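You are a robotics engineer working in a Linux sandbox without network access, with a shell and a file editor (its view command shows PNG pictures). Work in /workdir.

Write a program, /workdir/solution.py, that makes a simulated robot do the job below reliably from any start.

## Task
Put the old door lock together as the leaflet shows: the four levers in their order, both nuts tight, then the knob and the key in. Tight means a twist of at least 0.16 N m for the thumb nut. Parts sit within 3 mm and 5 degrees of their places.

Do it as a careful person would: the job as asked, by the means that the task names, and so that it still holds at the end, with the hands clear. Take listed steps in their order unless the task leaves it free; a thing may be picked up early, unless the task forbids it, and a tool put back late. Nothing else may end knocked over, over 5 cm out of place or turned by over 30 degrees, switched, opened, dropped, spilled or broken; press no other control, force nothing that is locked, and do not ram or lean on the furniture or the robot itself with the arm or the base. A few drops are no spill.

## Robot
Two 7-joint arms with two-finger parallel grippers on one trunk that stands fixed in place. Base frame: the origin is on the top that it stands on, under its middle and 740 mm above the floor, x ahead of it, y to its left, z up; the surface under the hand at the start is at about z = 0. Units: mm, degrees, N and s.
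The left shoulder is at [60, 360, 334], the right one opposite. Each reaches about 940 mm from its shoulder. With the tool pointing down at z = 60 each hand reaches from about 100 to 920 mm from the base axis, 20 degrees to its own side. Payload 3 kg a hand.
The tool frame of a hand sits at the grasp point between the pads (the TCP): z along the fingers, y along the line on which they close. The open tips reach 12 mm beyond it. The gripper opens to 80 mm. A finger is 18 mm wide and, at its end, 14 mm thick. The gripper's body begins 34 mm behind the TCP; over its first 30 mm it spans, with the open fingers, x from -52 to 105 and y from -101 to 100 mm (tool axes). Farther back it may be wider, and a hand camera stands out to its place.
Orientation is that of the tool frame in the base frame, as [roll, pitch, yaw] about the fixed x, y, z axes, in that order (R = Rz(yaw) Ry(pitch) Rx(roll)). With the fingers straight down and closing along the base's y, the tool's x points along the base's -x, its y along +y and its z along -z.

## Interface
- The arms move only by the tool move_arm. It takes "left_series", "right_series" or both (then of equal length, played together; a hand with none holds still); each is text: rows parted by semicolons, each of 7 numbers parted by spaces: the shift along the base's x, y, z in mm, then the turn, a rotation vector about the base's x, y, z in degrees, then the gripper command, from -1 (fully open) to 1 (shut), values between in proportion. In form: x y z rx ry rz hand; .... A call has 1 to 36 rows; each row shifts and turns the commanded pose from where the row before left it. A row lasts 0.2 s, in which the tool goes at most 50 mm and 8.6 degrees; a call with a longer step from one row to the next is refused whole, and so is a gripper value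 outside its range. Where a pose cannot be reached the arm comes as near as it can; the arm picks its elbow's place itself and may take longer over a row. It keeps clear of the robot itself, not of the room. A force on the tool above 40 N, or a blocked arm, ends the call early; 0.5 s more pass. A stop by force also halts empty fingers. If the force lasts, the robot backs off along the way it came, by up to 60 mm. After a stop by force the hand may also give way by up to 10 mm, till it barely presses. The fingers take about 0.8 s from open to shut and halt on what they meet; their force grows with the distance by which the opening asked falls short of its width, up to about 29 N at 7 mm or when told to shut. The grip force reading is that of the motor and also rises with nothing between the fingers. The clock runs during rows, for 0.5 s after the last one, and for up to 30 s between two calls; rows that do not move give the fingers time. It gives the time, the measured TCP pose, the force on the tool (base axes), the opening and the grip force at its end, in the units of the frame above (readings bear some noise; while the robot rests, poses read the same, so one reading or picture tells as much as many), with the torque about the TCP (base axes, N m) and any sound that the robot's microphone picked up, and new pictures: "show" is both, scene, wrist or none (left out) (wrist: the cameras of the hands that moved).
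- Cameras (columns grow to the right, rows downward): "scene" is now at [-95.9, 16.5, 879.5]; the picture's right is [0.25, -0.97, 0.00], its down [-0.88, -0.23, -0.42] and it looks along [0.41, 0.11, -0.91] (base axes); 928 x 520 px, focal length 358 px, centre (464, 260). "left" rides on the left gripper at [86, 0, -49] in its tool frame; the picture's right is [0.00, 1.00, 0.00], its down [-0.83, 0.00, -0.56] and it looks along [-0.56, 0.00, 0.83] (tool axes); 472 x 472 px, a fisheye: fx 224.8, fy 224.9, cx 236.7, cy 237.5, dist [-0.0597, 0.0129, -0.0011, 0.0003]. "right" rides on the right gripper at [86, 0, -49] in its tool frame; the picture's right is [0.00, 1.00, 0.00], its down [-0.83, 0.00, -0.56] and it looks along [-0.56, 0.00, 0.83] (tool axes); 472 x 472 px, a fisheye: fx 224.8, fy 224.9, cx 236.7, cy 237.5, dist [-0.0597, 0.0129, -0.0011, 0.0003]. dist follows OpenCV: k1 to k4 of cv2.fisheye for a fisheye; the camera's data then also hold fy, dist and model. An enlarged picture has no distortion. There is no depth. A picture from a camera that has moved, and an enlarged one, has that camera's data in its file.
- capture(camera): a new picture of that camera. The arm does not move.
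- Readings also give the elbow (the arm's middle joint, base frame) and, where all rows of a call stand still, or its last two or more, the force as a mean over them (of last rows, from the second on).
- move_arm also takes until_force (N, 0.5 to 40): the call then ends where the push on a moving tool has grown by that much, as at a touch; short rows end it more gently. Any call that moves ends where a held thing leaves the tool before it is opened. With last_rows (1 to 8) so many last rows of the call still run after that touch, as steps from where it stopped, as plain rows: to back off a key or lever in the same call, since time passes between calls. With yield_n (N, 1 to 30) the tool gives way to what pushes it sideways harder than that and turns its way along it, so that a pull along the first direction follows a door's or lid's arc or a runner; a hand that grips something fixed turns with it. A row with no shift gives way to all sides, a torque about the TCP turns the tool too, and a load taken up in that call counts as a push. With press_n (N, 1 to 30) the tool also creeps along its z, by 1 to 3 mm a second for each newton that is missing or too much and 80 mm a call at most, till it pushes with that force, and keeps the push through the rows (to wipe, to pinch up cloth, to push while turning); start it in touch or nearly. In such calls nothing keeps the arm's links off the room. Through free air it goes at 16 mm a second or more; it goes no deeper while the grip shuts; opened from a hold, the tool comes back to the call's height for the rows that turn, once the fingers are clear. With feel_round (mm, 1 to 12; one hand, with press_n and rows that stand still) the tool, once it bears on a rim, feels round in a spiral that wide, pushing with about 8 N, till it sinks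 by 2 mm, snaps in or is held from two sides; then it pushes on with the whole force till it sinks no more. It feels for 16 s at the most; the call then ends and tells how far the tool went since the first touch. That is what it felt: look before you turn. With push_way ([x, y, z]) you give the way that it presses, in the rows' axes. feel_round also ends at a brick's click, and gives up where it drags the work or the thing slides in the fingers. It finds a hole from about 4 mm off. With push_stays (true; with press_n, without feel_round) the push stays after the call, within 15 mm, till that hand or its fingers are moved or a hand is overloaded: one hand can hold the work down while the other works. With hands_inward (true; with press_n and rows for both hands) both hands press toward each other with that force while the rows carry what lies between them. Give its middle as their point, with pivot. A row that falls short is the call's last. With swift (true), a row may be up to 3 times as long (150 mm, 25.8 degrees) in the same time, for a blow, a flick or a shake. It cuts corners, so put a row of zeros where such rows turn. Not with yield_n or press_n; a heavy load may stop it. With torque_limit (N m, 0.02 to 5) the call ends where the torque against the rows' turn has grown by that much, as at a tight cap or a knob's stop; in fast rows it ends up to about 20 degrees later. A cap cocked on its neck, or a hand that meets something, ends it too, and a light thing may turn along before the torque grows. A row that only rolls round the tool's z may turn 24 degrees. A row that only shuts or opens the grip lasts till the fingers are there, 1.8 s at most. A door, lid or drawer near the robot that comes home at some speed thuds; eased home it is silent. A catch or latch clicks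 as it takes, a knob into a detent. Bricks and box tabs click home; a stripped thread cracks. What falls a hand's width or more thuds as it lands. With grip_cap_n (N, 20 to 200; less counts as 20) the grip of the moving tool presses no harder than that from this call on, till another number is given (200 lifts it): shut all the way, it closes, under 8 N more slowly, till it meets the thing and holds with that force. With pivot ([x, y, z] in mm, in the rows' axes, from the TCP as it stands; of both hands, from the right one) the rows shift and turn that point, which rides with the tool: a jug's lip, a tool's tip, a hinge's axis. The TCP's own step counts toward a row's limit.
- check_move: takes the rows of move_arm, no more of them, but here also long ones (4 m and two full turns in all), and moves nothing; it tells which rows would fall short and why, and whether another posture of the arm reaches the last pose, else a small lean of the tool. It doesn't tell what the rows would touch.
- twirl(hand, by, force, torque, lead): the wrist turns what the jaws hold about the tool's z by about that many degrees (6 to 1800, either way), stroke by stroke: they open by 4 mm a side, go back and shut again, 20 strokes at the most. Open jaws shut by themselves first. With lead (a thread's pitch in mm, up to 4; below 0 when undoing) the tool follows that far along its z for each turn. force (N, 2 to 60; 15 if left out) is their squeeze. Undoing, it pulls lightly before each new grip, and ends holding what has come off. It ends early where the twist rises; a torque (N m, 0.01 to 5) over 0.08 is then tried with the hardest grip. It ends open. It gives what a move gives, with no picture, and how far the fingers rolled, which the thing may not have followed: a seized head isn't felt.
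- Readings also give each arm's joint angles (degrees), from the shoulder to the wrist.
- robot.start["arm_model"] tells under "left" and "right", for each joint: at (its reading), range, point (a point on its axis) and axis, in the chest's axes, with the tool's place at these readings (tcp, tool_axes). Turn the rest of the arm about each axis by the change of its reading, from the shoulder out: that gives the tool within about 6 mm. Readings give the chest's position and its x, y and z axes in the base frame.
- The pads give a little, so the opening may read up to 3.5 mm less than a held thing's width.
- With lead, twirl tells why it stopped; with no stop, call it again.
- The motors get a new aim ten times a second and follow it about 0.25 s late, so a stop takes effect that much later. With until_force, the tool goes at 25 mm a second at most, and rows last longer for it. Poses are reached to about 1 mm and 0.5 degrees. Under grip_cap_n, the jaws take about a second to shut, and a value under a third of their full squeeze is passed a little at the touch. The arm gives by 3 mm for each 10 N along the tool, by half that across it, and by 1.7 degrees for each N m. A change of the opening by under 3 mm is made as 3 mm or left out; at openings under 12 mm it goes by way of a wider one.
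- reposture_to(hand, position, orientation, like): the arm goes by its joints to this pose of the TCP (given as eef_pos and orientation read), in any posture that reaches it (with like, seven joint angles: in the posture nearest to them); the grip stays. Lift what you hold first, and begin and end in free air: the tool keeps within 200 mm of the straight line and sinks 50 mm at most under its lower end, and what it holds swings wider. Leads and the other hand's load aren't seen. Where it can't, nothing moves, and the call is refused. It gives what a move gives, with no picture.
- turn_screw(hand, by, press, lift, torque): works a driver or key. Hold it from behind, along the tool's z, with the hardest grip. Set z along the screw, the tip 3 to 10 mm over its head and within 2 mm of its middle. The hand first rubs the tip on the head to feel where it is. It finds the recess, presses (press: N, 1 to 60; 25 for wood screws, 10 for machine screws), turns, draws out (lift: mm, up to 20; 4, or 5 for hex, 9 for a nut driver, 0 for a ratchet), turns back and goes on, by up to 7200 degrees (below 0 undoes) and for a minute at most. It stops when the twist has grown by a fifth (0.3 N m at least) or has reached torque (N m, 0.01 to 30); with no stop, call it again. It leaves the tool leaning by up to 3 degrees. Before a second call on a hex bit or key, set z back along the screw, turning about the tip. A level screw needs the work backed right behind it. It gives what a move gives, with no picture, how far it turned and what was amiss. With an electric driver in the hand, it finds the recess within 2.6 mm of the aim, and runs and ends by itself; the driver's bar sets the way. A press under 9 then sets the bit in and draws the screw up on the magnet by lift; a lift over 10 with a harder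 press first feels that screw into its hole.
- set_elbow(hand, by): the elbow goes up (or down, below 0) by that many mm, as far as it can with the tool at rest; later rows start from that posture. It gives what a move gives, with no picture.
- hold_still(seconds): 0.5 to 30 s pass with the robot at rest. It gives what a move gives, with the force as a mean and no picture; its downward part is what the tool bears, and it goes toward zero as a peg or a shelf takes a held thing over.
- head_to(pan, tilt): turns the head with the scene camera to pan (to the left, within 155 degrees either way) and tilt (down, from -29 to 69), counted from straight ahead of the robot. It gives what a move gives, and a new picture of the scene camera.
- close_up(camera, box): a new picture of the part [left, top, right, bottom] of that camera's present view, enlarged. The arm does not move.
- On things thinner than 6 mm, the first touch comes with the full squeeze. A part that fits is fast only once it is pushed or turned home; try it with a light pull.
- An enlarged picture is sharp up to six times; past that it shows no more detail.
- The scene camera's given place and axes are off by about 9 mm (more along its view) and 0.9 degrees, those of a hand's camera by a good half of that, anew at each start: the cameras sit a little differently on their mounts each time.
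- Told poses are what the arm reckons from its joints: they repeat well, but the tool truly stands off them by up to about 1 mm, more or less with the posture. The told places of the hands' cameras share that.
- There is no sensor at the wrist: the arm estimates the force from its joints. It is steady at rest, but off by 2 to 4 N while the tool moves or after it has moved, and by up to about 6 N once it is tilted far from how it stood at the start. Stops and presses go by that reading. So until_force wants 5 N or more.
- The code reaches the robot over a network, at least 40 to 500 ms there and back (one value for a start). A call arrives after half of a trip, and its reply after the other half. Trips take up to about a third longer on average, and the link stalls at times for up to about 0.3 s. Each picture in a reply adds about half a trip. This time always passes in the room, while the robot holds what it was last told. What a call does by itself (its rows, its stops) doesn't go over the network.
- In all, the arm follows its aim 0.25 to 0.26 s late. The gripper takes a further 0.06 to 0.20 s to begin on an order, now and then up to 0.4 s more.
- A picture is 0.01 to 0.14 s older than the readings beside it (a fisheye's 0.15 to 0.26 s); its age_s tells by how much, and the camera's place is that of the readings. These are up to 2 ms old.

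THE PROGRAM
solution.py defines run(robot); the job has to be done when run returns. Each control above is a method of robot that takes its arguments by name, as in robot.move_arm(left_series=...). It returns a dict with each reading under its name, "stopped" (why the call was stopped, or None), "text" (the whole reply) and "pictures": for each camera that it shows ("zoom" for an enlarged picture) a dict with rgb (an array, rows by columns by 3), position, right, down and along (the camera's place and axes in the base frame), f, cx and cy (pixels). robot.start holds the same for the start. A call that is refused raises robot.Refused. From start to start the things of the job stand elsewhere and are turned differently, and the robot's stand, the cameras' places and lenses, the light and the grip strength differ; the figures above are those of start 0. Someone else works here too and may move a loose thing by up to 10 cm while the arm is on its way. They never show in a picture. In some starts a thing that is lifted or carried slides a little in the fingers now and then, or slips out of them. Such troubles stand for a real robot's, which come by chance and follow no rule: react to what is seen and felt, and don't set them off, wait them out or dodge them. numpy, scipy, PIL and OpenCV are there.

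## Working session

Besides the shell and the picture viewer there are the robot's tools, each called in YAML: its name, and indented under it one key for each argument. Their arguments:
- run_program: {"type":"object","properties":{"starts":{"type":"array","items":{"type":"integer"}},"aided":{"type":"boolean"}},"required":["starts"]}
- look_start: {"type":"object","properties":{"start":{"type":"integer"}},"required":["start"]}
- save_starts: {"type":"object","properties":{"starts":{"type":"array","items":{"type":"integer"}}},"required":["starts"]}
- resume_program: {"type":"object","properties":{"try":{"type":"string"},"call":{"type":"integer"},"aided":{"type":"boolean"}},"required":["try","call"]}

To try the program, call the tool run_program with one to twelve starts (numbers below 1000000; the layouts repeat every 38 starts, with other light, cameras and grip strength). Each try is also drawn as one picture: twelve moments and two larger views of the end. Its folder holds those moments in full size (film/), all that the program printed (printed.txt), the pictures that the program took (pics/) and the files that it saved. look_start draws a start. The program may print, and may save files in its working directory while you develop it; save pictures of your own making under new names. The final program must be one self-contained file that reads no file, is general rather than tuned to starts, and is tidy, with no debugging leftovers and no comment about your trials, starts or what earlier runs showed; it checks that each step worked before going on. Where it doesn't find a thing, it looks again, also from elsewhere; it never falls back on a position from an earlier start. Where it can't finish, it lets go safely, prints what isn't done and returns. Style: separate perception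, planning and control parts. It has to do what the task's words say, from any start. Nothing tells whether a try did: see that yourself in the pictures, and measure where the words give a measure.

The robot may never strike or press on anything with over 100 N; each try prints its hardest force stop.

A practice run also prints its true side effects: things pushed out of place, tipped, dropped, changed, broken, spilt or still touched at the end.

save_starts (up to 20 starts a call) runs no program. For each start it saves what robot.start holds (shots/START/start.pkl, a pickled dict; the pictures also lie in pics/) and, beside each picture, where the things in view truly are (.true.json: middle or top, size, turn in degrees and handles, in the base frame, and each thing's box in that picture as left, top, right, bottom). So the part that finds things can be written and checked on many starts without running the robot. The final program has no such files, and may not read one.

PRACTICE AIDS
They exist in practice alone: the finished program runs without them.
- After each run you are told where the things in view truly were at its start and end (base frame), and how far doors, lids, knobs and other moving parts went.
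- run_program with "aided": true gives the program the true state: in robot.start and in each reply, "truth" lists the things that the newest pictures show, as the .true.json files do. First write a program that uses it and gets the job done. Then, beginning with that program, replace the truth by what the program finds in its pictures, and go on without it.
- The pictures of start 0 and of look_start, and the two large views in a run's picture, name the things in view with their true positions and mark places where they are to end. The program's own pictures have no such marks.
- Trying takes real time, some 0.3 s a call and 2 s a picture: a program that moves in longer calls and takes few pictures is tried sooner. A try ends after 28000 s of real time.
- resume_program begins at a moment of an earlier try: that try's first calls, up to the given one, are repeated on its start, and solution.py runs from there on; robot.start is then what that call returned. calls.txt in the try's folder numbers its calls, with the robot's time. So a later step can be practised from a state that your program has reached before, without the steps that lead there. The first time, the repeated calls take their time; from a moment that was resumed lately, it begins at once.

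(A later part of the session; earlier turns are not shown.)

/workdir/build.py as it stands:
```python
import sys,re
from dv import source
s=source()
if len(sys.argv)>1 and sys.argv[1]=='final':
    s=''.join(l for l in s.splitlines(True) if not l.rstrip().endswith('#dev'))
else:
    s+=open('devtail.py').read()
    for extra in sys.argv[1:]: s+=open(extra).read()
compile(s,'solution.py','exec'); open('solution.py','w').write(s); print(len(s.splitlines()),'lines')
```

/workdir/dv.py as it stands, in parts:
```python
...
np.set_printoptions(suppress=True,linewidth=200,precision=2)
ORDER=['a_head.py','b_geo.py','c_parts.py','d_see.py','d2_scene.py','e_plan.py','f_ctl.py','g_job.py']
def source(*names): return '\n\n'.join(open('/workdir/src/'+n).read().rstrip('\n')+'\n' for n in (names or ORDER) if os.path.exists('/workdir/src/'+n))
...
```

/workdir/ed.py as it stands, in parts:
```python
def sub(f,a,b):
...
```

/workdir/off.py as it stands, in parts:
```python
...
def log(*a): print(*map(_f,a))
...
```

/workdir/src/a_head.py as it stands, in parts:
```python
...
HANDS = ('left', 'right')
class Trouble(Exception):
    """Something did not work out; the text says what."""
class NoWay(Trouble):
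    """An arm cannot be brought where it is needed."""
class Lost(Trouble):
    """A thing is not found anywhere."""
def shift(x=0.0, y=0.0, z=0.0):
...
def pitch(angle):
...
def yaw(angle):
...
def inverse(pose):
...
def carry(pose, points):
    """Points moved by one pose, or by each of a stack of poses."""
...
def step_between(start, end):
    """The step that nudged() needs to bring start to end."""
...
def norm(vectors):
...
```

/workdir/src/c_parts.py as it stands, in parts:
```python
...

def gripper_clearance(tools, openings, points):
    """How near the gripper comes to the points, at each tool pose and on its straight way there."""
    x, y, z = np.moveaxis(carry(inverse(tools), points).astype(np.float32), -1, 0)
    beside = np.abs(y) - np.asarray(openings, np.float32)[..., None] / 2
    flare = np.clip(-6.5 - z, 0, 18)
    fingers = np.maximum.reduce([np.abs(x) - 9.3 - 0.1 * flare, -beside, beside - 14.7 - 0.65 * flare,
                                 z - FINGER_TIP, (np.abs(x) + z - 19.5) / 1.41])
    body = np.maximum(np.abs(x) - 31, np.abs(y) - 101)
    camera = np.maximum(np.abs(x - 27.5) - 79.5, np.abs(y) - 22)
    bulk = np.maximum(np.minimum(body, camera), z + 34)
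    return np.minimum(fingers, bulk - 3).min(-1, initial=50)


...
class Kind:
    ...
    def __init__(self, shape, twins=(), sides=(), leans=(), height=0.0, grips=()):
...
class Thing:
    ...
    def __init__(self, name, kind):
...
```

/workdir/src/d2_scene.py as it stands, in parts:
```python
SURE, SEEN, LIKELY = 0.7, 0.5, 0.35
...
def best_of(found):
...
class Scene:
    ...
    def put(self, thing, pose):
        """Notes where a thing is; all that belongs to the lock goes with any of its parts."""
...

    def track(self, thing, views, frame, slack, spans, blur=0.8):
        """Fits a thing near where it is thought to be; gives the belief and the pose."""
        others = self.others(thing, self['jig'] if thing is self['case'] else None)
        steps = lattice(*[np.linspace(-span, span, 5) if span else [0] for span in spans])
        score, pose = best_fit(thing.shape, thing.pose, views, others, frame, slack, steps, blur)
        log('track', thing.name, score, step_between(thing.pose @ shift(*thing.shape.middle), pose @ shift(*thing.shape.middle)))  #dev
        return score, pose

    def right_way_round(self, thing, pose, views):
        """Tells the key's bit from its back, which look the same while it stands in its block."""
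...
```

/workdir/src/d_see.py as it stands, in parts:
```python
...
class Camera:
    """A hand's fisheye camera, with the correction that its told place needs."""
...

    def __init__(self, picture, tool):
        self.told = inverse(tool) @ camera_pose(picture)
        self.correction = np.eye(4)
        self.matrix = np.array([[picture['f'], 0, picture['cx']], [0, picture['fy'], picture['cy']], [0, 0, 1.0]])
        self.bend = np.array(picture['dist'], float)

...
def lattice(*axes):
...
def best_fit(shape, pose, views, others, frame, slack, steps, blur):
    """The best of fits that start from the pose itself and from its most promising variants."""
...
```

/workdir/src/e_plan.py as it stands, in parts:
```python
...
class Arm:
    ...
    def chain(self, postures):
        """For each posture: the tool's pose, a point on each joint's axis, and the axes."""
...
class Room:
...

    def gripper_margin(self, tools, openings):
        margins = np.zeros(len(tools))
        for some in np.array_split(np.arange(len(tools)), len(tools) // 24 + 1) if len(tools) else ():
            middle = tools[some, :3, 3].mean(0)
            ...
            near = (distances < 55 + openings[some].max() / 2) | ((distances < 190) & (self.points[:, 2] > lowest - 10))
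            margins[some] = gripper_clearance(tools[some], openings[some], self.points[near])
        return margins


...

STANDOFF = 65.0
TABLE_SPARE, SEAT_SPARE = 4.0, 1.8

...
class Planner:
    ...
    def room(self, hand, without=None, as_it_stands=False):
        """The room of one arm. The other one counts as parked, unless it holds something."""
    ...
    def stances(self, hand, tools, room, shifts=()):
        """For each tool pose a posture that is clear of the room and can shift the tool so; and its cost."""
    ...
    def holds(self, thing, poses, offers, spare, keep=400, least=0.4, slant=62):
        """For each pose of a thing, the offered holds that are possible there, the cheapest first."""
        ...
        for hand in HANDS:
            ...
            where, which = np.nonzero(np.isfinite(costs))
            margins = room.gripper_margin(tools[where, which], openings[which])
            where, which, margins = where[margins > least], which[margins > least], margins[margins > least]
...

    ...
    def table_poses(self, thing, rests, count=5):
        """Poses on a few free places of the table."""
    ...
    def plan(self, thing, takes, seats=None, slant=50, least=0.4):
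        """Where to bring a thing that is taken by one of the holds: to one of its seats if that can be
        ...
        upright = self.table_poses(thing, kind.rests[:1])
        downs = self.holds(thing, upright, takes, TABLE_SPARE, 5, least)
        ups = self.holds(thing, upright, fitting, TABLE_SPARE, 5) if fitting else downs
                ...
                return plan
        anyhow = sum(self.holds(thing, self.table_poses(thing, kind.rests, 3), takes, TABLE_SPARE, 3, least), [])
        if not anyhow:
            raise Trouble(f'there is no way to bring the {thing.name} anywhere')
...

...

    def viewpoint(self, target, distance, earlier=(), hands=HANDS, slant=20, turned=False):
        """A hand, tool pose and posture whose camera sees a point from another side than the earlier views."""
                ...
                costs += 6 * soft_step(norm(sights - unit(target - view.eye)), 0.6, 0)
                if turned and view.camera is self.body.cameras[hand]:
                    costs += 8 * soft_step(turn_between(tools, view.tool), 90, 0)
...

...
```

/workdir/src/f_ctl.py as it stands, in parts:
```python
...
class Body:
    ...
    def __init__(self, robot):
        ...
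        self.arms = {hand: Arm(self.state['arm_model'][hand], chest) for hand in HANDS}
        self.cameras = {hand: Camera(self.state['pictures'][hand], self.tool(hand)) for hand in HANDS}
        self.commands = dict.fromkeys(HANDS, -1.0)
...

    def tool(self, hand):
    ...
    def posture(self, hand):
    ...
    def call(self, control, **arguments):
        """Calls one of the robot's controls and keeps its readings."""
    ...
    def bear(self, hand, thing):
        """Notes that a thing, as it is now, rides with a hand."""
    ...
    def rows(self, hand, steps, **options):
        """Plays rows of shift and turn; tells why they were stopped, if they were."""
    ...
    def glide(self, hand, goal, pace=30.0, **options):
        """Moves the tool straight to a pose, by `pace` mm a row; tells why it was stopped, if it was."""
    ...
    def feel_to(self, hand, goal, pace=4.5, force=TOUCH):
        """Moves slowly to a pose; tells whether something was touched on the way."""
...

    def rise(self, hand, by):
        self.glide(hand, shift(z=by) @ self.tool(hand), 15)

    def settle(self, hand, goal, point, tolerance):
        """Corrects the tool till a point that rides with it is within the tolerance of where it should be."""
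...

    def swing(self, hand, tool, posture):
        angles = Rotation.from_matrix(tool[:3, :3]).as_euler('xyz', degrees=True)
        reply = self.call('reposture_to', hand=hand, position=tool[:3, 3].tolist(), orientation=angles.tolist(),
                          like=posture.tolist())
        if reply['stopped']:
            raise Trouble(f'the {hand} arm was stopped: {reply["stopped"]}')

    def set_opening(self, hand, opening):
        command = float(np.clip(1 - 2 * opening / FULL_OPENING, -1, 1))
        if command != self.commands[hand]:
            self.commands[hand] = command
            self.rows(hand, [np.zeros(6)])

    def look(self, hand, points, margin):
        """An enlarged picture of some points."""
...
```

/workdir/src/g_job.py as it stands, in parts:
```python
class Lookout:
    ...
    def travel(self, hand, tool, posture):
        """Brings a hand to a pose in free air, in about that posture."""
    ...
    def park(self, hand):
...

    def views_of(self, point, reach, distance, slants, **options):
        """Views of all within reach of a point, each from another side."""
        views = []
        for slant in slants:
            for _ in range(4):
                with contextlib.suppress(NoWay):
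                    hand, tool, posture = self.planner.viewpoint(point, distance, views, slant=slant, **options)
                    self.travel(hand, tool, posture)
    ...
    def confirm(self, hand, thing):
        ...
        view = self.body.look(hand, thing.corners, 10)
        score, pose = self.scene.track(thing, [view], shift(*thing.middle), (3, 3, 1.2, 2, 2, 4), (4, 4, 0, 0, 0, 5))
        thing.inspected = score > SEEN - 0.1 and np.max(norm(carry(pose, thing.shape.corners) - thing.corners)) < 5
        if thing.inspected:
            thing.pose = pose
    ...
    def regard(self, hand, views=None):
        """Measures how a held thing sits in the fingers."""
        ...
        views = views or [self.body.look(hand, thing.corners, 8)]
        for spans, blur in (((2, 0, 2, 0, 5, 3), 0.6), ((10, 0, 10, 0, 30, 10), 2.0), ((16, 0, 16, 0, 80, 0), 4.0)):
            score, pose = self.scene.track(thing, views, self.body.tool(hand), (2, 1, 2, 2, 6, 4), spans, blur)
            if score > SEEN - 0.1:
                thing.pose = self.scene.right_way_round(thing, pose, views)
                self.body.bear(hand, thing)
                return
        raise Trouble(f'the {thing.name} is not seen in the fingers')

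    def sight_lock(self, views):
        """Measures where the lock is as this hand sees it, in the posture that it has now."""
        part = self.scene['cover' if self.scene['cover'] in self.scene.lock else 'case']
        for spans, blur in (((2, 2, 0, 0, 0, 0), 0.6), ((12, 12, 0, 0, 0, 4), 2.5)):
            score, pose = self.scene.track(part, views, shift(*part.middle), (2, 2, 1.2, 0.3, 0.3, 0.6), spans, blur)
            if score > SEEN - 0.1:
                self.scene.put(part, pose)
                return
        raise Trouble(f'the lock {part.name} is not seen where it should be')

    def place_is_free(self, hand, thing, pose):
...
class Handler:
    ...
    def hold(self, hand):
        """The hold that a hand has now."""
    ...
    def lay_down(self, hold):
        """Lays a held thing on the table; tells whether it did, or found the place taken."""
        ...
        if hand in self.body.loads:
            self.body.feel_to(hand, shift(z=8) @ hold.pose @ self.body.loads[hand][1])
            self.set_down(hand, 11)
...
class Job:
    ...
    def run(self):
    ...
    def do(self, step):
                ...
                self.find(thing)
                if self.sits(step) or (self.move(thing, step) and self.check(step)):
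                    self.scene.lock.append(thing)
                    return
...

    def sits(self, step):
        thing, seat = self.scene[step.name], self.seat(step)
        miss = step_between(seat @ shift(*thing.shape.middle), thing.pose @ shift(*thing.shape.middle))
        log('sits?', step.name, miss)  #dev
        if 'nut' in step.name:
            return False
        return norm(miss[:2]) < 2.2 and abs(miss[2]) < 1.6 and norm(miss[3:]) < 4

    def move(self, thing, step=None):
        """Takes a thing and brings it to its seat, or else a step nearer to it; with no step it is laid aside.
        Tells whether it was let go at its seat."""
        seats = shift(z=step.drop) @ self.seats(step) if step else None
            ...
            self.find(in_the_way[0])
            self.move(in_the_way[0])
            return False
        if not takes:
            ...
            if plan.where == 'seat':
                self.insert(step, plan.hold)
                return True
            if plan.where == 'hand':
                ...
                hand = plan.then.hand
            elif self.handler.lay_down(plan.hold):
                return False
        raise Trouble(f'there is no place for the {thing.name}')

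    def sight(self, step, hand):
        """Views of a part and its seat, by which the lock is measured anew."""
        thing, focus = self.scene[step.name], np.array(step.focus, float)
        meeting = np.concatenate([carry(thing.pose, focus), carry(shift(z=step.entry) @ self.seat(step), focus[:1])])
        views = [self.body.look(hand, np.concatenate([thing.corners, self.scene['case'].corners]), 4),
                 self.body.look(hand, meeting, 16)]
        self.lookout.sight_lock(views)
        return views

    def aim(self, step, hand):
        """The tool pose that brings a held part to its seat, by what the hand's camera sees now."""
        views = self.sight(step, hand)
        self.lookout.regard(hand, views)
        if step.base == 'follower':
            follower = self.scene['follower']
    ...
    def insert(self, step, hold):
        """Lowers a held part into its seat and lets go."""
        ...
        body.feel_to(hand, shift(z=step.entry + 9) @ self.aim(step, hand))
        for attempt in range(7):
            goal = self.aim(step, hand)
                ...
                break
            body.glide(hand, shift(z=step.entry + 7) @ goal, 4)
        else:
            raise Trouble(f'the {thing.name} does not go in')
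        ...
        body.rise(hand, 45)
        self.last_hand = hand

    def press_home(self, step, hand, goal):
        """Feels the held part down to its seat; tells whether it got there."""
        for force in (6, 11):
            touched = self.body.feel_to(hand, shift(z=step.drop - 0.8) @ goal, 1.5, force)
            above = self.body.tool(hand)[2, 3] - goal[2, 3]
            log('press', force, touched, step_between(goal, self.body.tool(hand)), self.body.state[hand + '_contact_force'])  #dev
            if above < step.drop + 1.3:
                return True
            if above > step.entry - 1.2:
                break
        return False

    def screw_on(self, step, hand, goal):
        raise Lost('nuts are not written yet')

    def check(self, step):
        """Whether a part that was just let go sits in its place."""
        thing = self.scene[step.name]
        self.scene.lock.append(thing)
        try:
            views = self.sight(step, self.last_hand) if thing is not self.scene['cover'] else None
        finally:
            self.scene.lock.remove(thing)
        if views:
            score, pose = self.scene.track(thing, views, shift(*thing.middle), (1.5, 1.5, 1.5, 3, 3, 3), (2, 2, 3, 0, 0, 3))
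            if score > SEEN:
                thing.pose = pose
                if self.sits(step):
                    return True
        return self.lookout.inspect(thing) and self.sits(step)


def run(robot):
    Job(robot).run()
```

```bash
cd /workdir; sed -n '1p;130,132p' runs/018_start19/calls.txt; tail -1 runs/018_start19/calls.txt; grep REFUSED runs/018_start19/log.txt | cut -c70-520; ls runs/018_start19/state*
cat > /tmp/x1.py <<'E'

def experiment(job):
    b=job.body; L=job.lookout; P=job.planner; S=job.scene
    def chk(hand, goal, name):
        st=step_between(b.tool(hand),goal)
        r=b.robot.check_move(**{hand+'_series':' '.join('%.2f'%v for v in st)+' -1'}); log(name, r['text'][:600].replace('\n',' / '))
    L.park('left')
    t=shift(380,200,250)@pitch(180)
    q,c=P.stances('right',t[None],P.room('right')); L.travel('right',t,q[0])
    for x,y,z,a in ((289,352,208,0),(289,352,88,0),(289,352,208,163),(289,352,88,163),(289,352,24,0),(320,352,208,0),(350,352,208,0),(289,300,208,0),(350,450,100,0)):
        chk('right',shift(x,y,z)@yaw(a)@pitch(180),str((x,y,z,a)))
    L.park('right')
    for x,y,z,a,p in ((116,-257,15,30,180),(116,-257,15,30,150),(209,-364,20,0,180),(209,-364,20,90,180),(180,-364,20,0,180),(180,-364,20,0,160),(160,-364,20,0,150),(78,-182,20,90,180),(127,-533,20,-70,180)):
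        chk('right',shift(x,y,z)@yaw(a)@pitch(p),str((x,y,z,a,p)))
E
python3 resume.py 018 192 /tmp/x1.py
```

```text
1 3.3 s move_arm
130 359.8 s close_up
131 364.2 s reposture_to
132 366.4 s reposture_to
396 742.5 s reposture_to
e; nothing moved {'hand': 'right', 'position': [289.33724898317485, 351.56824817602296, 208.25037815026138], 'orientation': [178.81177314409265, 0.38374677704237503, -17.301268603707477], 'like': [58.08968462774398, 46.41997624771509, 21.128114630691954, 69.77105756721794, -15.943529188633526, 67.82812490701679, -83.23285871867894]} [-32.8, -21.3, 0.4, 114.7, -5.4, 103.8, -18.1] [9.3, 12.9, 14.4, 91.8, -11.4, 86.2, -50.4]
e; nothing moved {'hand': 'right', 'position': [289.33746155158775, 351.56893746387095, 88.25035660015894], 'orientation': [-178.81166212770725, -0.38374334217680056, 162.69873533824642], 'like': [59.10522924963294, 55.71514143999179, 18.92344663911679, 71.38186505682842, -18.220283322679748, 57.010731711313696, 97.8202185820229]} [-32.8, -21.3, 0.4, 114.7, -5.4, 103.8, -18.1] [34.7, 34.2, 15.9, 81.6, -14.2, 71.6, 23.2]
runs/018_start19/state_130_dead_bolt.pkl
runs/018_start19/state_155_hover_dead_bolt.pkl
runs/018_start19/state_160_brass_lever.pkl
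runs/018_start19/state_179_hover_brass_lever.pkl
runs/018_start19/state_187_hover_brass_lever.pkl
runs/018_start19/state_192_steel_lever.pkl
runs/018_start19/state_245_hover_steel_lever.pkl
runs/018_start19/state_250_copper_lever.pkl
runs/018_start19/state_293_hover_copper_lever.pkl
runs/018_start19/state_304_hover_copper_lever.pkl
runs/018_start19/state_315_hover_copper_lever.pkl
runs/018_start19/state_321_hover_copper_lever.pkl
runs/018_start19/state_332_hover_copper_lever.pkl
runs/018_start19/state_341_hover_copper_lever.pkl
runs/018_start19/state_352_hover_copper_lever.pkl
runs/018_start19/state_396_end.pkl
2131 lines
runs/018_start19 runs/018_start19/state_192_steel_lever.pkl
```

resume_program:
  try: "runs/018_start19"
  call: 192
  aided: true

```text
start 19: the program ran to its end; ended at 460 s after 24 calls; force stops 0; side effects: none; picture: runs/019_start19/film.png
truly, at the start (base frame, mm): dead bolt middle [499.0, 318.0, 8.0], turned -164.0 degrees; brass lock lever middle [316.0, 447.0, 16.0], turned -17.0 degrees; steel lock lever middle [286.0, 352.0, 16.0], turned -17.0 degrees; copper lock lever middle [331.0, 495.0, 16.0], turned -17.0 degrees; black lock lever middle [301.0, 399.0, 16.0], turned -17.0 degrees; latch bolt middle [172.0, 2.0, 6.0], turned 137.0 degrees; brass follower middle [255.0, 15.0, 11.0], turned 19.0 degrees; lock cover middle [136.0, -113.0, 9.0], turned -73.0 degrees; white door knob middle [440.0, -149.0, 33.0], turned -43.0 degrees; iron door key middle [418.0, -289.0, 43.0], turned -82.0 degrees; thumb nut middle [303.0, -164.0, 8.0], turned 20.0 degrees; thumb nut middle [275.0, -253.0, 8.0], turned 50.0 degrees; leaflet middle [620.0, -22.0, 133.0], turned -100.0 degrees; lock case middle [350.0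, 50.0, 30.0], turned -90.0 degrees; knob block middle [411.0, -241.0, 13.0], turned -82.0 degrees; lock parts board middle [296.0, 375.0, 8.0], turned -107.0 degrees
truly, at the end (base frame, mm): dead bolt middle [329.0, 88.0, 24.0], turned -90.0 degrees; brass lock lever middle [329.0, 68.0, 20.0], turned -90.0 degrees; steel lock lever middle [286.0, 352.0, 16.0], turned -17.0 degrees; copper lock lever middle [331.0, 495.0, 16.0], turned -17.0 degrees; black lock lever middle [301.0, 399.0, 16.0], turned -17.0 degrees; latch bolt middle [172.0, 2.0, 6.0], turned 137.0 degrees; brass follower middle [255.0, 15.0, 11.0], turned 19.0 degrees; lock cover middle [136.0, -113.0, 9.0], turned -73.0 degrees; white door knob middle [440.0, -149.0, 33.0], turned -43.0 degrees; iron door key middle [418.0, -289.0, 43.0], turned -82.0 degrees; thumb nut middle [303.0, -164.0, 8.0], turned 20.0 degrees; thumb nut middle [275.0, -253.0, 8.0], turned 50.0 degrees
```

```bash
cd /workdir; cat runs/019_start19/log.txt | cut -c1-600
```

```text
[196 v0 76s] (289, 352, 208, 0) every row is in reach
[196 v0 76s] (289, 352, 88, 0) every row is in reach
[196 v0 77s] (289, 352, 208, 163) every row is in reach
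[196 v0 77s] (289, 352, 88, 163) every row is in reach
[196 v0 77s] (289, 352, 24, 0) every row is in reach
[196 v0 77s] (320, 352, 208, 0) every row is in reach
[196 v0 77s] (350, 352, 208, 0) every row is in reach
[196 v0 77s] (289, 300, 208, 0) every row is in reach
[196 v0 78s] (350, 450, 100, 0) right hand would fall short: row 1 (row 1: the arm is stretched; short by 69.0 mm and 0.0 degrees; no clear posture reaches the last pose from here)
[198 v0 81s] (116, -257, 15, 30, 180) right hand would fall short: row 1 (row 1: the arm would meet the robot's body; short by 326.0 mm and 25.0 degrees; no clear posture reaches the last pose from here)
[198 v0 81s] (116, -257, 15, 30, 150) right hand would fall short: row 1 (row 1: joint 2, 4 at its end (1 is at the shoulder); short by 339.0 mm and 35.0 degrees; no clear posture reaches the last pose from here)
[198 v0 81s] (209, -364, 20, 0, 180) right hand would fall short: row 1 (row 1: joint 2, 4 at its end (1 is at the shoulder); short by 196.0 mm and 8.0 degrees; no clear posture reaches the last pose from here)
[198 v0 82s] (209, -364, 20, 90, 180) right hand would fall short: row 1 (row 1: the arm would meet the robot's body; short by 209.0 mm and 41.0 degrees; no clear posture reaches the last pose from here)
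[198 v0 82s] (180, -364, 20, 0, 180) right hand would fall short: row 1 (row 1: joint 2, 4 at its end (1 is at the shoulder); short by 219.0 mm and 10.0 degrees; no clear posture reaches the last pose from here)
[198 v0 82s] (180, -364, 20, 0, 160) right hand would fall short: row 1 (row 1: joint 2, 4 at its end (1 is at the shoulder); short by 258.0 mm and 19.0 degrees; no clear posture reaches the last pose from here)
[198 v0 83s] (160, -364, 20, 0, 150) right hand would fall short: row 1 (row 1: joint 2, 4 at its end (1 is at the shoulder); short by 282.0 mm and 25.0 degrees; no clear posture reaches the last pose from here)
[198 v0 83s] (78, -182, 20, 90, 180) right hand would fall short: row 1 (row 1: joint 4 at its end (1 is at the shoulder); short by 375.0 mm and 58.0 degrees; no clear posture reaches the last pose from here; it does with the tool turned by [-21.0, -21.0, 0.0] degrees about the base axes)
[198 v0 83s] (127, -533, 20, -70, 180) right hand would fall short: row 1 (row 1: joint 2, 4 at its end (1 is at the shoulder); short by 163.0 mm and 18.0 degrees; no clear posture reaches the last pose from here; it does with the tool turned by [14.0, 5.0, 0.0] degrees about the base axes)
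[198 v0 83s] ===== end
```

```bash
cd /workdir; cat > /tmp/x1.py <<'E'

def experiment(job):
    b=job.body; L=job.lookout; P=job.planner; S=job.scene; step=job.to_do[0]; hand=list(b.loads)[0]
    b.rise(hand,4)
    for off in ((0.8,0),(0,0.8),(-0.8,0),(0,-0.8),(1.3,0),(0,-1.3),(-1.5,1.5)):
        goal=job.aim(step,hand); point = carry(inverse(b.loads[hand][1]), np.array(step.focus[0], float))
        g=shift(*off)@goal
        b.settle(hand, shift(z=step.entry+2.5)@g, point, 0.3)
        t=b.feel_to(hand, shift(z=step.drop)@g,1.5,5)
        log('off',off,t,step_between(goal,b.tool(hand)))
        if b.tool(hand)[2,3]-goal[2,3]>step.entry-2:
            t0=b.state['time_s']
            r=b.call('move_arm',**{hand+'_series':';'.join(['0 0 0 0 0 0 1']*3)},press_n=6,feel_round=3,push_way=[0,0,-1])
            log('felt',r['time_s']-t0,step_between(goal,b.tool(hand)),r['stopped'],[l for l in r['text'].split('\n') if ':' not in l[:24]][:3], b.state[hand+'_contact_force'])
        b.glide(hand, shift(z=step.entry+7-(b.tool(hand)[2,3]-goal[2,3]))@b.tool(hand),4)
E
python3 resume.py 018 179 /tmp/x1.py
```

```text
2132 lines
runs/018_start19 runs/018_start19/state_179_hover_brass_lever.pkl
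```

resume_program:
  try: "runs/018_start19"
  call: 179
  aided: true

```text
start 19: the program ran to its end; ended at 499 s after 59 calls; force stops 0; side effects: lk brass is still touched; picture: runs/020_start19/film.png
truly, at the start (base frame, mm): dead bolt middle [499.0, 318.0, 8.0], turned -164.0 degrees; brass lock lever middle [316.0, 447.0, 16.0], turned -17.0 degrees; steel lock lever middle [286.0, 352.0, 16.0], turned -17.0 degrees; copper lock lever middle [331.0, 495.0, 16.0], turned -17.0 degrees; black lock lever middle [301.0, 399.0, 16.0], turned -17.0 degrees; latch bolt middle [172.0, 2.0, 6.0], turned 137.0 degrees; brass follower middle [255.0, 15.0, 11.0], turned 19.0 degrees; lock cover middle [136.0, -113.0, 9.0], turned -73.0 degrees; white door knob middle [440.0, -149.0, 33.0], turned -43.0 degrees; iron door key middle [418.0, -289.0, 43.0], turned -82.0 degrees; thumb nut middle [303.0, -164.0, 8.0], turned 20.0 degrees; thumb nut middle [275.0, -253.0, 8.0], turned 50.0 degrees; leaflet middle [620.0, -22.0, 133.0], turned -100.0 degrees; lock case middle [350.0, 50.0, 30.0], turned -90.0 degrees; knob block middle [411.0, -241.0, 13.0], turned -82.0 degrees; lock parts board middle [296.0, 375.0, 8.0], turned -107.0 degrees
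truly, at the end (base frame, mm): dead bolt middle [328.0, 89.0, 24.0], turned -90.0 degrees; brass lock lever middle [327.0, 69.0, 40.0], turned -90.0 degrees; steel lock lever middle [286.0, 352.0, 16.0], turned -17.0 degrees; copper lock lever middle [331.0, 495.0, 16.0], turned -17.0 degrees; black lock lever middle [301.0, 399.0, 16.0], turned -17.0 degrees; latch bolt middle [172.0, 2.0, 6.0], turned 137.0 degrees; brass follower middle [255.0, 15.0, 11.0], turned 19.0 degrees; lock cover middle [136.0, -113.0, 9.0], turned -73.0 degrees; white door knob middle [440.0, -149.0, 33.0], turned -43.0 degrees; iron door key middle [418.0, -289.0, 43.0], turned -82.0 degrees; thumb nut middle [303.0, -164.0, 8.0], turned 20.0 degrees; thumb nut middle [275.0, -253.0, 8.0], turned 50.0 degrees; lock case middle [350.0, 50.0, 30.0], turned -90.0 degrees; leaflet middle [620.0, -22.0, 133.0], turned -100.0 degrees; lock parts board middle [296.0, 375.0, 8.0], turned -107.0 degrees; knob block middle [411.0, -241.0, 13.0], turned -82.0 degrees
```

```bash
cd /workdir; cat runs/020_start19/log.txt | grep -v 'force on the tool changed' | cut -c1-600
```

```text
[182 v2 58s] track case 0.75 [-0.32 -0.13 -0.   -0.01  0.01  0.  ]
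[182 v2 58s] track brass lever 0.92 [-0.14 -0.28 -0.12  0.05 -0.16 -0.01]
[189 v2 67s] off (0.8, 0) False [ 0.84 -0.2   6.02  0.2   0.17 -0.06]
[192 v4 71s] track case 0.76 [ 0.19 -0.14  0.02  0.06  0.21 -0.04]
[192 v4 71s] track brass lever 0.92 [ 0.19  0.05  0.01 -0.26  0.12 -0.08]
[194 v4 76s] off (0, 0.8) False [ 0.15  0.8   5.24 -0.11  0.08 -0.21]
[197 v6 80s] track case 0.75 [-0.04  0.3  -0.25 -0.06 -0.06 -0.01]
[197 v6 81s] track brass lever 0.92 [-0.19 -0.15 -0.18  0.03 -0.03  0.12]
[204 v6 90s] off (-0.8, 0) False [-0.5  -0.25  6.04 -0.02  0.11  0.02]
[207 v8 93s] track case 0.78 [0.12 0.16 0.09 0.02 0.05 0.  ]
[207 v8 93s] track brass lever 0.93 [ 0.32  0.5   0.02  0.09  0.06 -0.07]
[209 v8 97s] off (0, -0.8) True [ 0.11 -0.53 14.23  0.05  0.12 -0.06]
[210 v8 102s] stopped move_arm stopped in row 3 (left hand): it sank and bears again, or is held from two sides; the commanded pose is now the measured one
[210 v8 102s] felt 3.40 [-0.49  0.37  5.03 -0.05  0.21 -0.13] stopped in row 3 (left hand): it sank and bears again, or is held from two sides; the commanded pose is now the measured one ["left joints allow a turn about the tool's z of: [220.0, -190.0]", 'the left tool went since the first touch: [-0.5, 0.7, -9.1]', 'stopped in row 3 (left hand): it sank and bears again, or is held from two sides; the commanded pose is now the measured one'] [-0.2, 0.3, 1.9]
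[213 v10 106s] track case 0.78 [-0.3  -0.23  0.03 -0.02  0.05 -0.03]
[213 v10 106s] track brass lever 0.92 [ 0.03 -0.2   0.17  0.    0.06  0.03]
[220 v10 114s] off (1.3, 0) True [ 1.94  0.09 14.96 -0.03  0.22 -0.07]
[221 v10 120s] stopped move_arm stopped in row 3 (left hand): it sank and bears again, or is held from two sides; the commanded pose is now the measured one
[221 v10 120s] felt 4.10 [ 1.04  0.19  5.16 -0.23  0.03 -0.62] stopped in row 3 (left hand): it sank and bears again, or is held from two sides; the commanded pose is now the measured one ["left joints allow a turn about the tool's z of: [210.0, -190.0]", 'the left tool went since the first touch: [-0.5, 0.9, -9.1]', 'stopped in row 3 (left hand): it sank and bears again, or is held from two sides; the commanded pose is now the measured one'] [-0.7, -0.2, 0.5]
[224 v12 124s] track case 0.76 [ 0.34 -0.03  0.2   0.01 -0.23  0.08]
[224 v12 124s] track brass lever 0.92 [-0.28 -0.25 -0.2  -0.89  0.36  0.07]
[230 v12 131s] off (0, -1.3) True [-0.11 -1.09 14.13 -0.14  0.23 -0.15]
[231 v12 136s] stopped move_arm stopped in row 3 (left hand): it sank and bears again, or is held from two sides; the commanded pose is now the measured one
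[231 v12 136s] felt 3.40 [-0.61 -0.89  4.83 -0.24  0.42 -0.09] stopped in row 3 (left hand): it sank and bears again, or is held from two sides; the commanded pose is now the measured one ["left joints allow a turn about the tool's z of: [220.0, -190.0]", 'the left tool went since the first touch: [-0.6, 0.0, -9.0]', 'stopped in row 3 (left hand): it sank and bears again, or is held from two sides; the commanded pose is now the measured one'] [-0.2, 0.5, 1.7]
[234 v14 140s] track case 0.76 [-0.18 -0.55 -0.19  0.01 -0.01  0.09]
[234 v14 141s] track brass lever 0.92 [ 0.23  0.14  0.19  0.09 -0.26 -0.06]
[236 v14 145s] off (-1.5, 1.5) True [-0.73  1.42 14.2  -0.16  0.17 -0.24]
[237 v14 150s] stopped move_arm stopped in row 3 (left hand): it sank and bears again, or is held from two sides; the commanded pose is now the measured one
[237 v14 150s] felt 3.50 [-0.93  0.72  5.4  -0.16  0.17 -0.24] stopped in row 3 (left hand): it sank and bears again, or is held from two sides; the commanded pose is now the measured one ["left joints allow a turn about the tool's z of: [220.0, -190.0]", 'the left tool went since the first touch: [-0.5, -0.3, -8.6]', 'stopped in row 3 (left hand): it sank and bears again, or is held from two sides; the commanded pose is now the measured one'] [0.8, 0.3, 2.4]
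[238 v14 152s] ===== end
```

```bash
cd /workdir; python3 - <<'E'
from ed import sub
# swept fingers
sub('c_parts.py','''def gripper_clearance(tools, openings, points):
    """How near the gripper comes to the points, at each tool pose and on its straight way there."""''','''def gripper_clearance(tools, openings, points, stroke=0.0):
    """How near the gripper comes to the points at each tool pose, on its straight way there,
    and while each finger closes by a stroke."""''')
sub('c_parts.py',"-beside, beside - 14.7","-beside - stroke, beside - 14.7")
sub('e_plan.py',"def gripper_margin(self, tools, openings):","def gripper_margin(self, tools, openings, stroke):")
sub('e_plan.py',"gripper_clearance(tools[some], openings[some], self.points[near])","gripper_clearance(tools[some], openings[some], self.points[near], stroke)")
sub('e_plan.py',"room.gripper_margin(tools[where, which], openings[which])","room.gripper_margin(tools[where, which], openings[which], spare + 1.5)")
sub('e_plan.py',"downs = self.holds(thing, upright, takes, TABLE_SPARE, 5, least)","downs = self.holds(thing, shift(z=OVERHANG) @ upright, takes, TABLE_SPARE, 5, least)")
sub('e_plan.py',"""        anyhow = sum(self.holds(thing, self.table_poses(thing, kind.rests, 3), takes, TABLE_SPARE, 3, least), [])
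""","""        lying = shift(z=OVERHANG) @ self.table_poses(thing, kind.rests, 3)
        anyhow = sum(self.holds(thing, lying, takes, TABLE_SPARE, 3, least), [])
""")
sub('e_plan.py',"STANDOFF = 65.0\n","STANDOFF, OVERHANG = 65.0, 5.0\n")
sub('g_job.py',"shift(z=8) @ hold.pose @ self.body.loads[hand][1]","shift(z=3) @ hold.pose @ self.body.loads[hand][1]")
# control
sub('f_ctl.py','''    def rise(self''','''    def feel_round(self, hand, width, force):
        """Searches in a spiral for the hole or pin that a held thing bears beside, and pushes it home."""
        self.rows(hand, [np.zeros(6)] * 3, press_n=force, feel_round=width, push_way=[0, 0, -1])

    def rise(self''')
sub('f_ctl.py','''    def swing(self, hand, tool, posture):
        angles = Rotation.from_matrix(tool[:3, :3]).as_euler('xyz', degrees=True)
        reply = self.call('reposture_to', hand=hand, position=tool[:3, 3].tolist(), orientation=angles.tolist(),
                          like=posture.tolist())
        if reply['stopped']:
            raise Trouble(f'the {hand} arm was stopped: {reply["stopped"]}')
''','''    def swing(self, hand, tool, posture):
        """Moves an arm by its joints; where the robot refuses that, the tool goes the same way in rows."""
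        angles = Rotation.from_matrix(tool[:3, :3]).as_euler('xyz', degrees=True)
        try:
            stopped = self.call('reposture_to', hand=hand, position=tool[:3, 3].tolist(), orientation=angles.tolist(),
                                like=posture.tolist())['stopped']
        except NoWay:
            way = [self.tool(hand), *self.arms[hand].chain(np.linspace(self.posture(hand), posture, 31)[1:-1])[0], tool]
            stopped = self.rows(hand, [step_between(*pair) for pair in zip(way, way[1:])])
        if stopped or norm(self.tool(hand)[:3, 3] - tool[:3, 3]) > 8:
            raise NoWay(f'the {hand} arm did not get through')
''')
# tracking in tiers
sub('d2_scene.py','''    def track(self, thing, views, frame, slack, spans, blur=0.8):
        """Fits a thing near where it is thought to be; gives the belief and the pose."""
        others = self.others(thing, self['jig'] if thing is self['case'] else None)
        steps = lattice(*[np.linspace(-span, span, 5) if span else [0] for span in spans])
        score, pose = best_fit(thing.shape, thing.pose, views, others, frame, slack, steps, blur)
        log('track', thing.name, score, step_between(thing.pose @ shift(*thing.shape.middle), pose @ shift(*thing.shape.middle)))  #dev
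        return score, pose
''','''    def track(self, thing, views, frame, slack, *rounds):
        """Fits a thing near where it is thought to be, in rounds (spans in the frame's axes, blur) that
        look ever wider till it is clearly seen. Gives the pose, or None."""
        others, found = self.others(thing, self['jig'] if thing is self['case'] else None), []
        for spans, blur in rounds:
            steps = lattice(*[np.linspace(-span, span, 5) if span else [0] for span in spans])
            found.append(best_fit(thing.shape, thing.pose, views, others, frame, slack, steps, blur))
            log('track', thing.name, found[-1][0], step_between(thing.pose @ shift(*thing.shape.middle), found[-1][1] @ shift(*thing.shape.middle)))  #dev
            if found[-1][0] > SURE:
                break
        score, pose = best_of(found)
        return pose if score > SEEN - 0.1 else None
''')
sub('g_job.py','''        score, pose = self.scene.track(thing, [view], shift(*thing.middle), (3, 3, 1.2, 2, 2, 4), (4, 4, 0, 0, 0, 5))
        thing.inspected = score > SEEN - 0.1 and np.max(norm(carry(pose, thing.shape.corners) - thing.corners)) < 5
''','''        pose = self.scene.track(thing, [view], shift(*thing.middle), (3, 3, 1.2, 2, 2, 4), ((4, 4, 0, 0, 0, 5), 0.8))
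        thing.inspected = pose is not None and np.max(norm(carry(pose, thing.shape.corners) - thing.corners)) < 6
''')
sub('g_job.py','''        for spans, blur in (((2, 0, 2, 0, 5, 3), 0.6), ((10, 0, 10, 0, 30, 10), 2.0), ((16, 0, 16, 0, 80, 0), 4.0)):
            score, pose = self.scene.track(thing, views, self.body.tool(hand), (2, 1, 2, 2, 6, 4), spans, blur)
            if score > SEEN - 0.1:
                thing.pose = self.scene.right_way_round(thing, pose, views)
                self.body.bear(hand, thing)
                return
        raise Trouble(f'the {thing.name} is not seen in the fingers')
''','''        pose = self.scene.track(thing, views, self.body.tool(hand), (2, 1, 2, 2, 6, 4), ((2, 0, 2, 0, 5, 3), 0.6),
                                ((8, 0, 8, 0, 20, 10), 1.6), ((16, 0, 16, 0, 70, 0), 4.0))
        if pose is None:
            raise Trouble(f'the {thing.name} is not seen in the fingers')
        thing.pose = self.scene.right_way_round(thing, pose, views)
        self.body.bear(hand, thing)
''')
sub('g_job.py','''        for spans, blur in (((2, 2, 0, 0, 0, 0), 0.6), ((12, 12, 0, 0, 0, 4), 2.5)):
            score, pose = self.scene.track(part, views, shift(*part.middle), (2, 2, 1.2, 0.3, 0.3, 0.6), spans, blur)
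            if score > SEEN - 0.1:
                self.scene.put(part, pose)
                return
        raise Trouble(f'the lock {part.name} is not seen where it should be')
''','''        pose = self.scene.track(part, views, shift(*part.middle), (2, 2, 1.2, 0.3, 0.3, 0.6),
                                ((2, 2, 0, 0, 0, 0), 0.6), ((8, 8, 0, 0, 0, 3), 1.8))
        if pose is None:
            raise Trouble(f'the lock {part.name} is not seen where it should be')
        self.scene.put(part, pose)
''')
s=open('/workdir/src/g_job.py').read()
a=s.index('    def press_home(');b=s.index('def run(robot)')
s=s[:a]+'''    def press_home(self, step, hand, goal):
        """Feels the held part down to its seat; tells whether it got there."""
        def is_home():
            return self.body.tool(hand)[2, 3] - goal[2, 3] < min(2 * step.drop, step.drop + 1.5) + 1.3

        self.body.feel_to(hand, shift(z=step.drop - 0.8) @ goal, 1.5)
        log('press', step_between(goal, self.body.tool(hand)), self.body.state[hand + '_contact_force'])  #dev
        if not is_home():
            self.body.feel_round(hand, 3, 8)
            log('felt', step_between(goal, self.body.tool(hand)), self.body.state[hand + '_contact_force'])  #dev
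        return is_home()

    def screw_on(self, step, hand, goal):
        raise Lost('nuts are not written yet')

    def is_seated(self, step, hand):
        """Whether a hand's camera shows a part in its place."""
        thing, believed = self.scene[step.name], self.scene[step.name].pose
        views = self.pictures(step, hand)
        if thing is not self.scene['cover']:
            self.lookout.sight_lock(views)
        seat = thing.pose = self.seat(step)
        pose = self.scene.track(thing, views, shift(*thing.middle), (1.5, 1.5, 1.5, 3, 3, 3), ((2, 2, 3, 0, 0, 3), 0.8))
        thing.pose = believed if pose is None else pose
        return pose is not None and self.lies_within(step, 2.4, 4)

    def check(self, step, hand=None):
        """Whether a part sits in its place, seen by the hand that brought it or else from other sides."""
        if hand and self.is_seated(step, hand):
            return True
        thing, views = self.scene[step.name], []
        for slant in (20, 30):
            views += self.lookout.views_of(thing.middle, 60, 230, [slant], views)
            if views and self.is_seated(step, views[-1].hand):
                return True
        thing.inspected = False
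        return False


'''+s[b:]
open('/workdir/src/g_job.py','w').write(s)
sub('g_job.py','''    def sits(self, step):
        thing, seat = self.scene[step.name], self.seat(step)
        miss = step_between(seat @ shift(*thing.shape.middle), thing.pose @ shift(*thing.shape.middle))
        log('sits?', step.name, miss)  #dev
        if 'nut' in step.name:
            return False
        return norm(miss[:2]) < 2.2 and abs(miss[2]) < 1.6 and norm(miss[3:]) < 4
''','''    def lies_within(self, step, distance, angle):
        """Whether a part is thought to be that near to its seat."""
        thing, seat = self.scene[step.name], self.seat(step)
        miss = step_between(seat @ shift(*thing.shape.middle), thing.pose @ shift(*thing.shape.middle))
        log('sits?', step.name, miss)  #dev
        return norm(miss[:3]) < distance and norm(miss[3:5] if 'nut' in step.name else miss[3:]) < angle
''')
sub('g_job.py','''                if self.sits(step) or (self.move(thing, step) and self.check(step)):
''','''                if self.lies_within(step, 6, 8) and self.check(step):
                    hand = None
                elif not (hand := self.move(thing, step)) or not self.check(step, hand):
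                    continue
                if True:
''')
sub('g_job.py','''                if self.lies_within(step, 6, 8) and self.check(step):
                    hand = None
                elif not (hand := self.move(thing, step)) or not self.check(step, hand):
                    continue
                if True:
''','''                seated = self.lies_within(step, 6, 8) and self.check(step)
                if seated or ((hand := self.move(thing, step)) and self.check(step, hand)):
''')
sub('g_job.py',"Tells whether it was let go at its seat.","Gives the hand, if it let go of the thing at its seat.")
sub('g_job.py',"""            self.move(in_the_way[0])
            return False""","""            self.move(in_the_way[0])
            return None""")
sub('g_job.py',"""                self.insert(step, plan.hold)
                return True""","""                self.insert(step, plan.hold)
                return hand""")
sub('g_job.py',"""            elif self.handler.lay_down(plan.hold):
                return False""","""            elif self.handler.lay_down(plan.hold):
                return None""")
sub('g_job.py','''    def sight(self, step, hand):
        """Views of a part and its seat, by which the lock is measured anew."""''','''    def pictures(self, step, hand):
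        """A view of a part and the whole lock, and a close one of where they meet."""''')
sub('g_job.py','''        views = [self.body.look(hand, np.concatenate([thing.corners, self.scene['case'].corners]), 4),
                 self.body.look(hand, meeting, 16)]
        self.lookout.sight_lock(views)
        return views
''','''        return [self.body.look(hand, np.concatenate([thing.corners, self.scene['case'].corners]), 4),
                self.body.look(hand, meeting, 16)]
''')
sub('g_job.py','''        views = self.sight(step, hand)
        self.lookout.regard(hand, views)
''','''        views = self.pictures(step, hand)
        self.lookout.sight_lock(views)
        self.lookout.regard(hand, views)
''')
sub('g_job.py',"        self.last_hand = hand\n","")
sub('g_job.py',"for attempt in range(7):","for _ in range(5):")
sub('g_job.py',"            body.glide(hand, shift(z=step.entry + 7) @ goal, 4)\n","            body.rise(hand, goal[2, 3] + step.entry + 9 - body.tool(hand)[2, 3])\n")
sub('g_job.py','''    def views_of(self, point, reach, distance, slants, **options):
        """Views of all within reach of a point, each from another side."""
        views = []
''','''    def views_of(self, point, reach, distance, slants, earlier=(), **options):
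        """Views of all within reach of a point, each from another side."""
        views = []
''')
sub('g_job.py',"self.planner.viewpoint(point, distance, views, slant=slant, **options)","self.planner.viewpoint(point, distance, [*earlier, *views], slant, **options)")
sub('e_plan.py',"def viewpoint(self, target, distance, earlier=(), hands=HANDS, slant=20, turned=False):","def viewpoint(self, target, distance, earlier, slant, hands=HANDS, turned=False):")
sub('d_see.py',"""    def __init__(self, picture, tool):
        self.told""","""    def __init__(self, hand, picture, tool):
        self.hand = hand
        self.told""")
sub('f_ctl.py',"Camera(self.state['pictures'][hand]","Camera(hand, self.state['pictures'][hand]")
sub('g_job.py',"views[-1].hand","views[-1].camera.hand")
sub('e_plan.py',"view.camera is self.body.cameras[hand]","view.camera.hand == hand")
E
python3 resume.py 018 192
```

```text
2137 lines
runs/018_start19 runs/018_start19/state_192_steel_lever.pkl
```

resume_program:
  try: "runs/018_start19"
  call: 192
  aided: true

```text
start 19: the program ran to its end; ended at 514 s after 32 calls; force stops 0; side effects: none; picture: runs/021_start19/film.png
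truly, at the start (base frame, mm): dead bolt middle [499.0, 318.0, 8.0], turned -164.0 degrees; brass lock lever middle [316.0, 447.0, 16.0], turned -17.0 degrees; steel lock lever middle [286.0, 352.0, 16.0], turned -17.0 degrees; copper lock lever middle [331.0, 495.0, 16.0], turned -17.0 degrees; black lock lever middle [301.0, 399.0, 16.0], turned -17.0 degrees; latch bolt middle [172.0, 2.0, 6.0], turned 137.0 degrees; brass follower middle [255.0, 15.0, 11.0], turned 19.0 degrees; lock cover middle [136.0, -113.0, 9.0], turned -73.0 degrees; white door knob middle [440.0, -149.0, 33.0], turned -43.0 degrees; iron door key middle [418.0, -289.0, 43.0], turned -82.0 degrees; thumb nut middle [303.0, -164.0, 8.0], turned 20.0 degrees; thumb nut middle [275.0, -253.0, 8.0], turned 50.0 degrees; leaflet middle [620.0, -22.0, 133.0], turned -100.0 degrees; lock case middle [350.0, 50.0, 30.0], turned -90.0 degrees; knob block middle [411.0, -241.0, 13.0], turned -82.0 degrees; lock parts board middle [296.0, 375.0, 8.0], turned -107.0 degrees
truly, at the end (base frame, mm): dead bolt middle [329.0, 88.0, 24.0], turned -90.0 degrees; brass lock lever middle [329.0, 68.0, 20.0], turned -90.0 degrees; steel lock lever middle [431.0, 260.0, 1.0], turned 30.0 degrees; copper lock lever middle [331.0, 495.0, 16.0], turned -17.0 degrees; black lock lever middle [301.0, 399.0, 16.0], turned -17.0 degrees; latch bolt middle [172.0, 2.0, 6.0], turned 137.0 degrees; brass follower middle [255.0, 15.0, 11.0], turned 19.0 degrees; lock cover middle [136.0, -113.0, 9.0], turned -73.0 degrees; white door knob middle [440.0, -149.0, 33.0], turned -43.0 degrees; iron door key middle [418.0, -289.0, 43.0], turned -82.0 degrees; thumb nut middle [303.0, -164.0, 8.0], turned 20.0 degrees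; thumb nut middle [275.0, -253.0, 8.0], turned 50.0 degrees
Stopped, because the steel lever does not come to its place (there is no way to grip the steel lever). Not done: steel lever, copper lever, black lever, follower, latch, cover, first nut, second nut, knob, key.
```

```bash
cd /workdir; cat > lg.sh <<'E'
#!/bin/bash
# lg.sh RUN [from-pattern]: compact log
f=$(ls -d runs/$1*)/log.txt
sed -n "/${2:-.}/,\$p" $f | grep -v -E 'force on the tool changed|approach 22|settled|= hover' | sed -E 's/ +/ /g; s/\[ /[/g; s/ ([0-9]+)s\]/]/' | cut -c1-${3:-170}
E
chmod +x lg.sh; ./lg.sh 021
```

```text
[192 v0] ===== steel lever
[192 v0] sits? steel lever [-43.08 282.18 -7.44 -0.5 1.3 72.64]
[192 v0] plan steel lever seat right <3.0 0.0 10.3 | 180.0 0.0 0.0> 2.90 3.78 [60.1 62.29 17.62 69.11 -19.31 52.62 -81.86] [57.83 26.55 -0.04 134.94 -0.06 18.44 -32.2 ]
[196 v0] REFUSED reposture_to was refused: it found no way there; nothing moved {'hand': 'right', 'position': [289.35106647354996, 351.5878402288242, 209.35011550530658],
[197 v0] REFUSED reposture_to was refused: it found no way there; nothing moved {'hand': 'right', 'position': [289.3512784267432, 351.58852756396357, 89.35009535183558], 
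[199 v1] track steel lever 0.94 [0.39 2.13 1.79 0.63 -0.55 0.22]
[201 v2] track steel lever 0.97 [-0.23 -0.17 -0.36 0.36 -0.19 0.01]
[203 v2] approach 0 False [-0.18 -0.14 -0.61 0.28 0.16 0.27]
[204 v2] gap 19.00 20
[206 v3] track steel lever 0.51 [-0.93 0.66 0.24 -1.02 0.66 3.67]
[206 v3] track steel lever 0.45 [-10.26 3.44 -5.56 0.52 2.54 -0.18]
[206 v3] track steel lever 0.76 [-0.3 1.78 0.48 -0.02 0.25 0.28]
[206 v3] then table <3.8 -1.7 9.9 | -179.9 -0.2 -0.3> <430.0 260.0 5.0 | 0.0 0.0 30.0>
[209 v4] place 0 227
[210 v5] track steel lever 0.82 [0.82 0.46 -0.18 -0.24 -0.02 -0.06]
[212 v5] set down True <429.5 260.9 1.8 | -0.1 0.0 29.9>
[221 v7] refine steel lever 0.84 <431.3 260.3 -0.2 | -0.9 0.0 29.7> [0.84 0.84 0.78 0.78 0.72 0.71]
[221 v7] sits? steel lever [102.67 191.32 -21.67 -1.03 0.59 119.67]
[221 v7] TROUBLE there is no way to grip the steel lever
[221 v7] sits? steel lever [102.67 191.32 -21.67 -1.03 0.59 119.67]
[221 v7] TROUBLE there is no way to grip the steel lever
[221 v7] sits? steel lever [102.67 191.32 -21.67 -1.03 0.59 119.67]
[221 v7] TROUBLE there is no way to grip the steel lever
[221 v7] sits? steel lever [102.67 191.32 -21.67 -1.03 0.59 119.67]
[221 v7] TROUBLE there is no way to grip the steel lever
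[221 v7] sits? steel lever [102.67 191.32 -21.67 -1.03 0.59 119.67]
[221 v7] TROUBLE there is no way to grip the steel lever
[221 v7] sits? steel lever [102.67 191.32 -21.67 -1.03 0.59 119.67]
[221 v7] TROUBLE there is no way to grip the steel lever
[221 v7] sits? steel lever [102.67 191.32 -21.67 -1.03 0.59 119.67]
[221 v7] TROUBLE there is no way to grip the steel lever
[221 v7] sits? steel lever [102.67 191.32 -21.67 -1.03 0.59 119.67]
[221 v7] TROUBLE there is no way to grip the steel lever
[221 v7] sits? steel lever [102.67 191.32 -21.67 -1.03 0.59 119.67]
[221 v7] TROUBLE there is no way to grip the steel lever
[222 v7] ===== end
```

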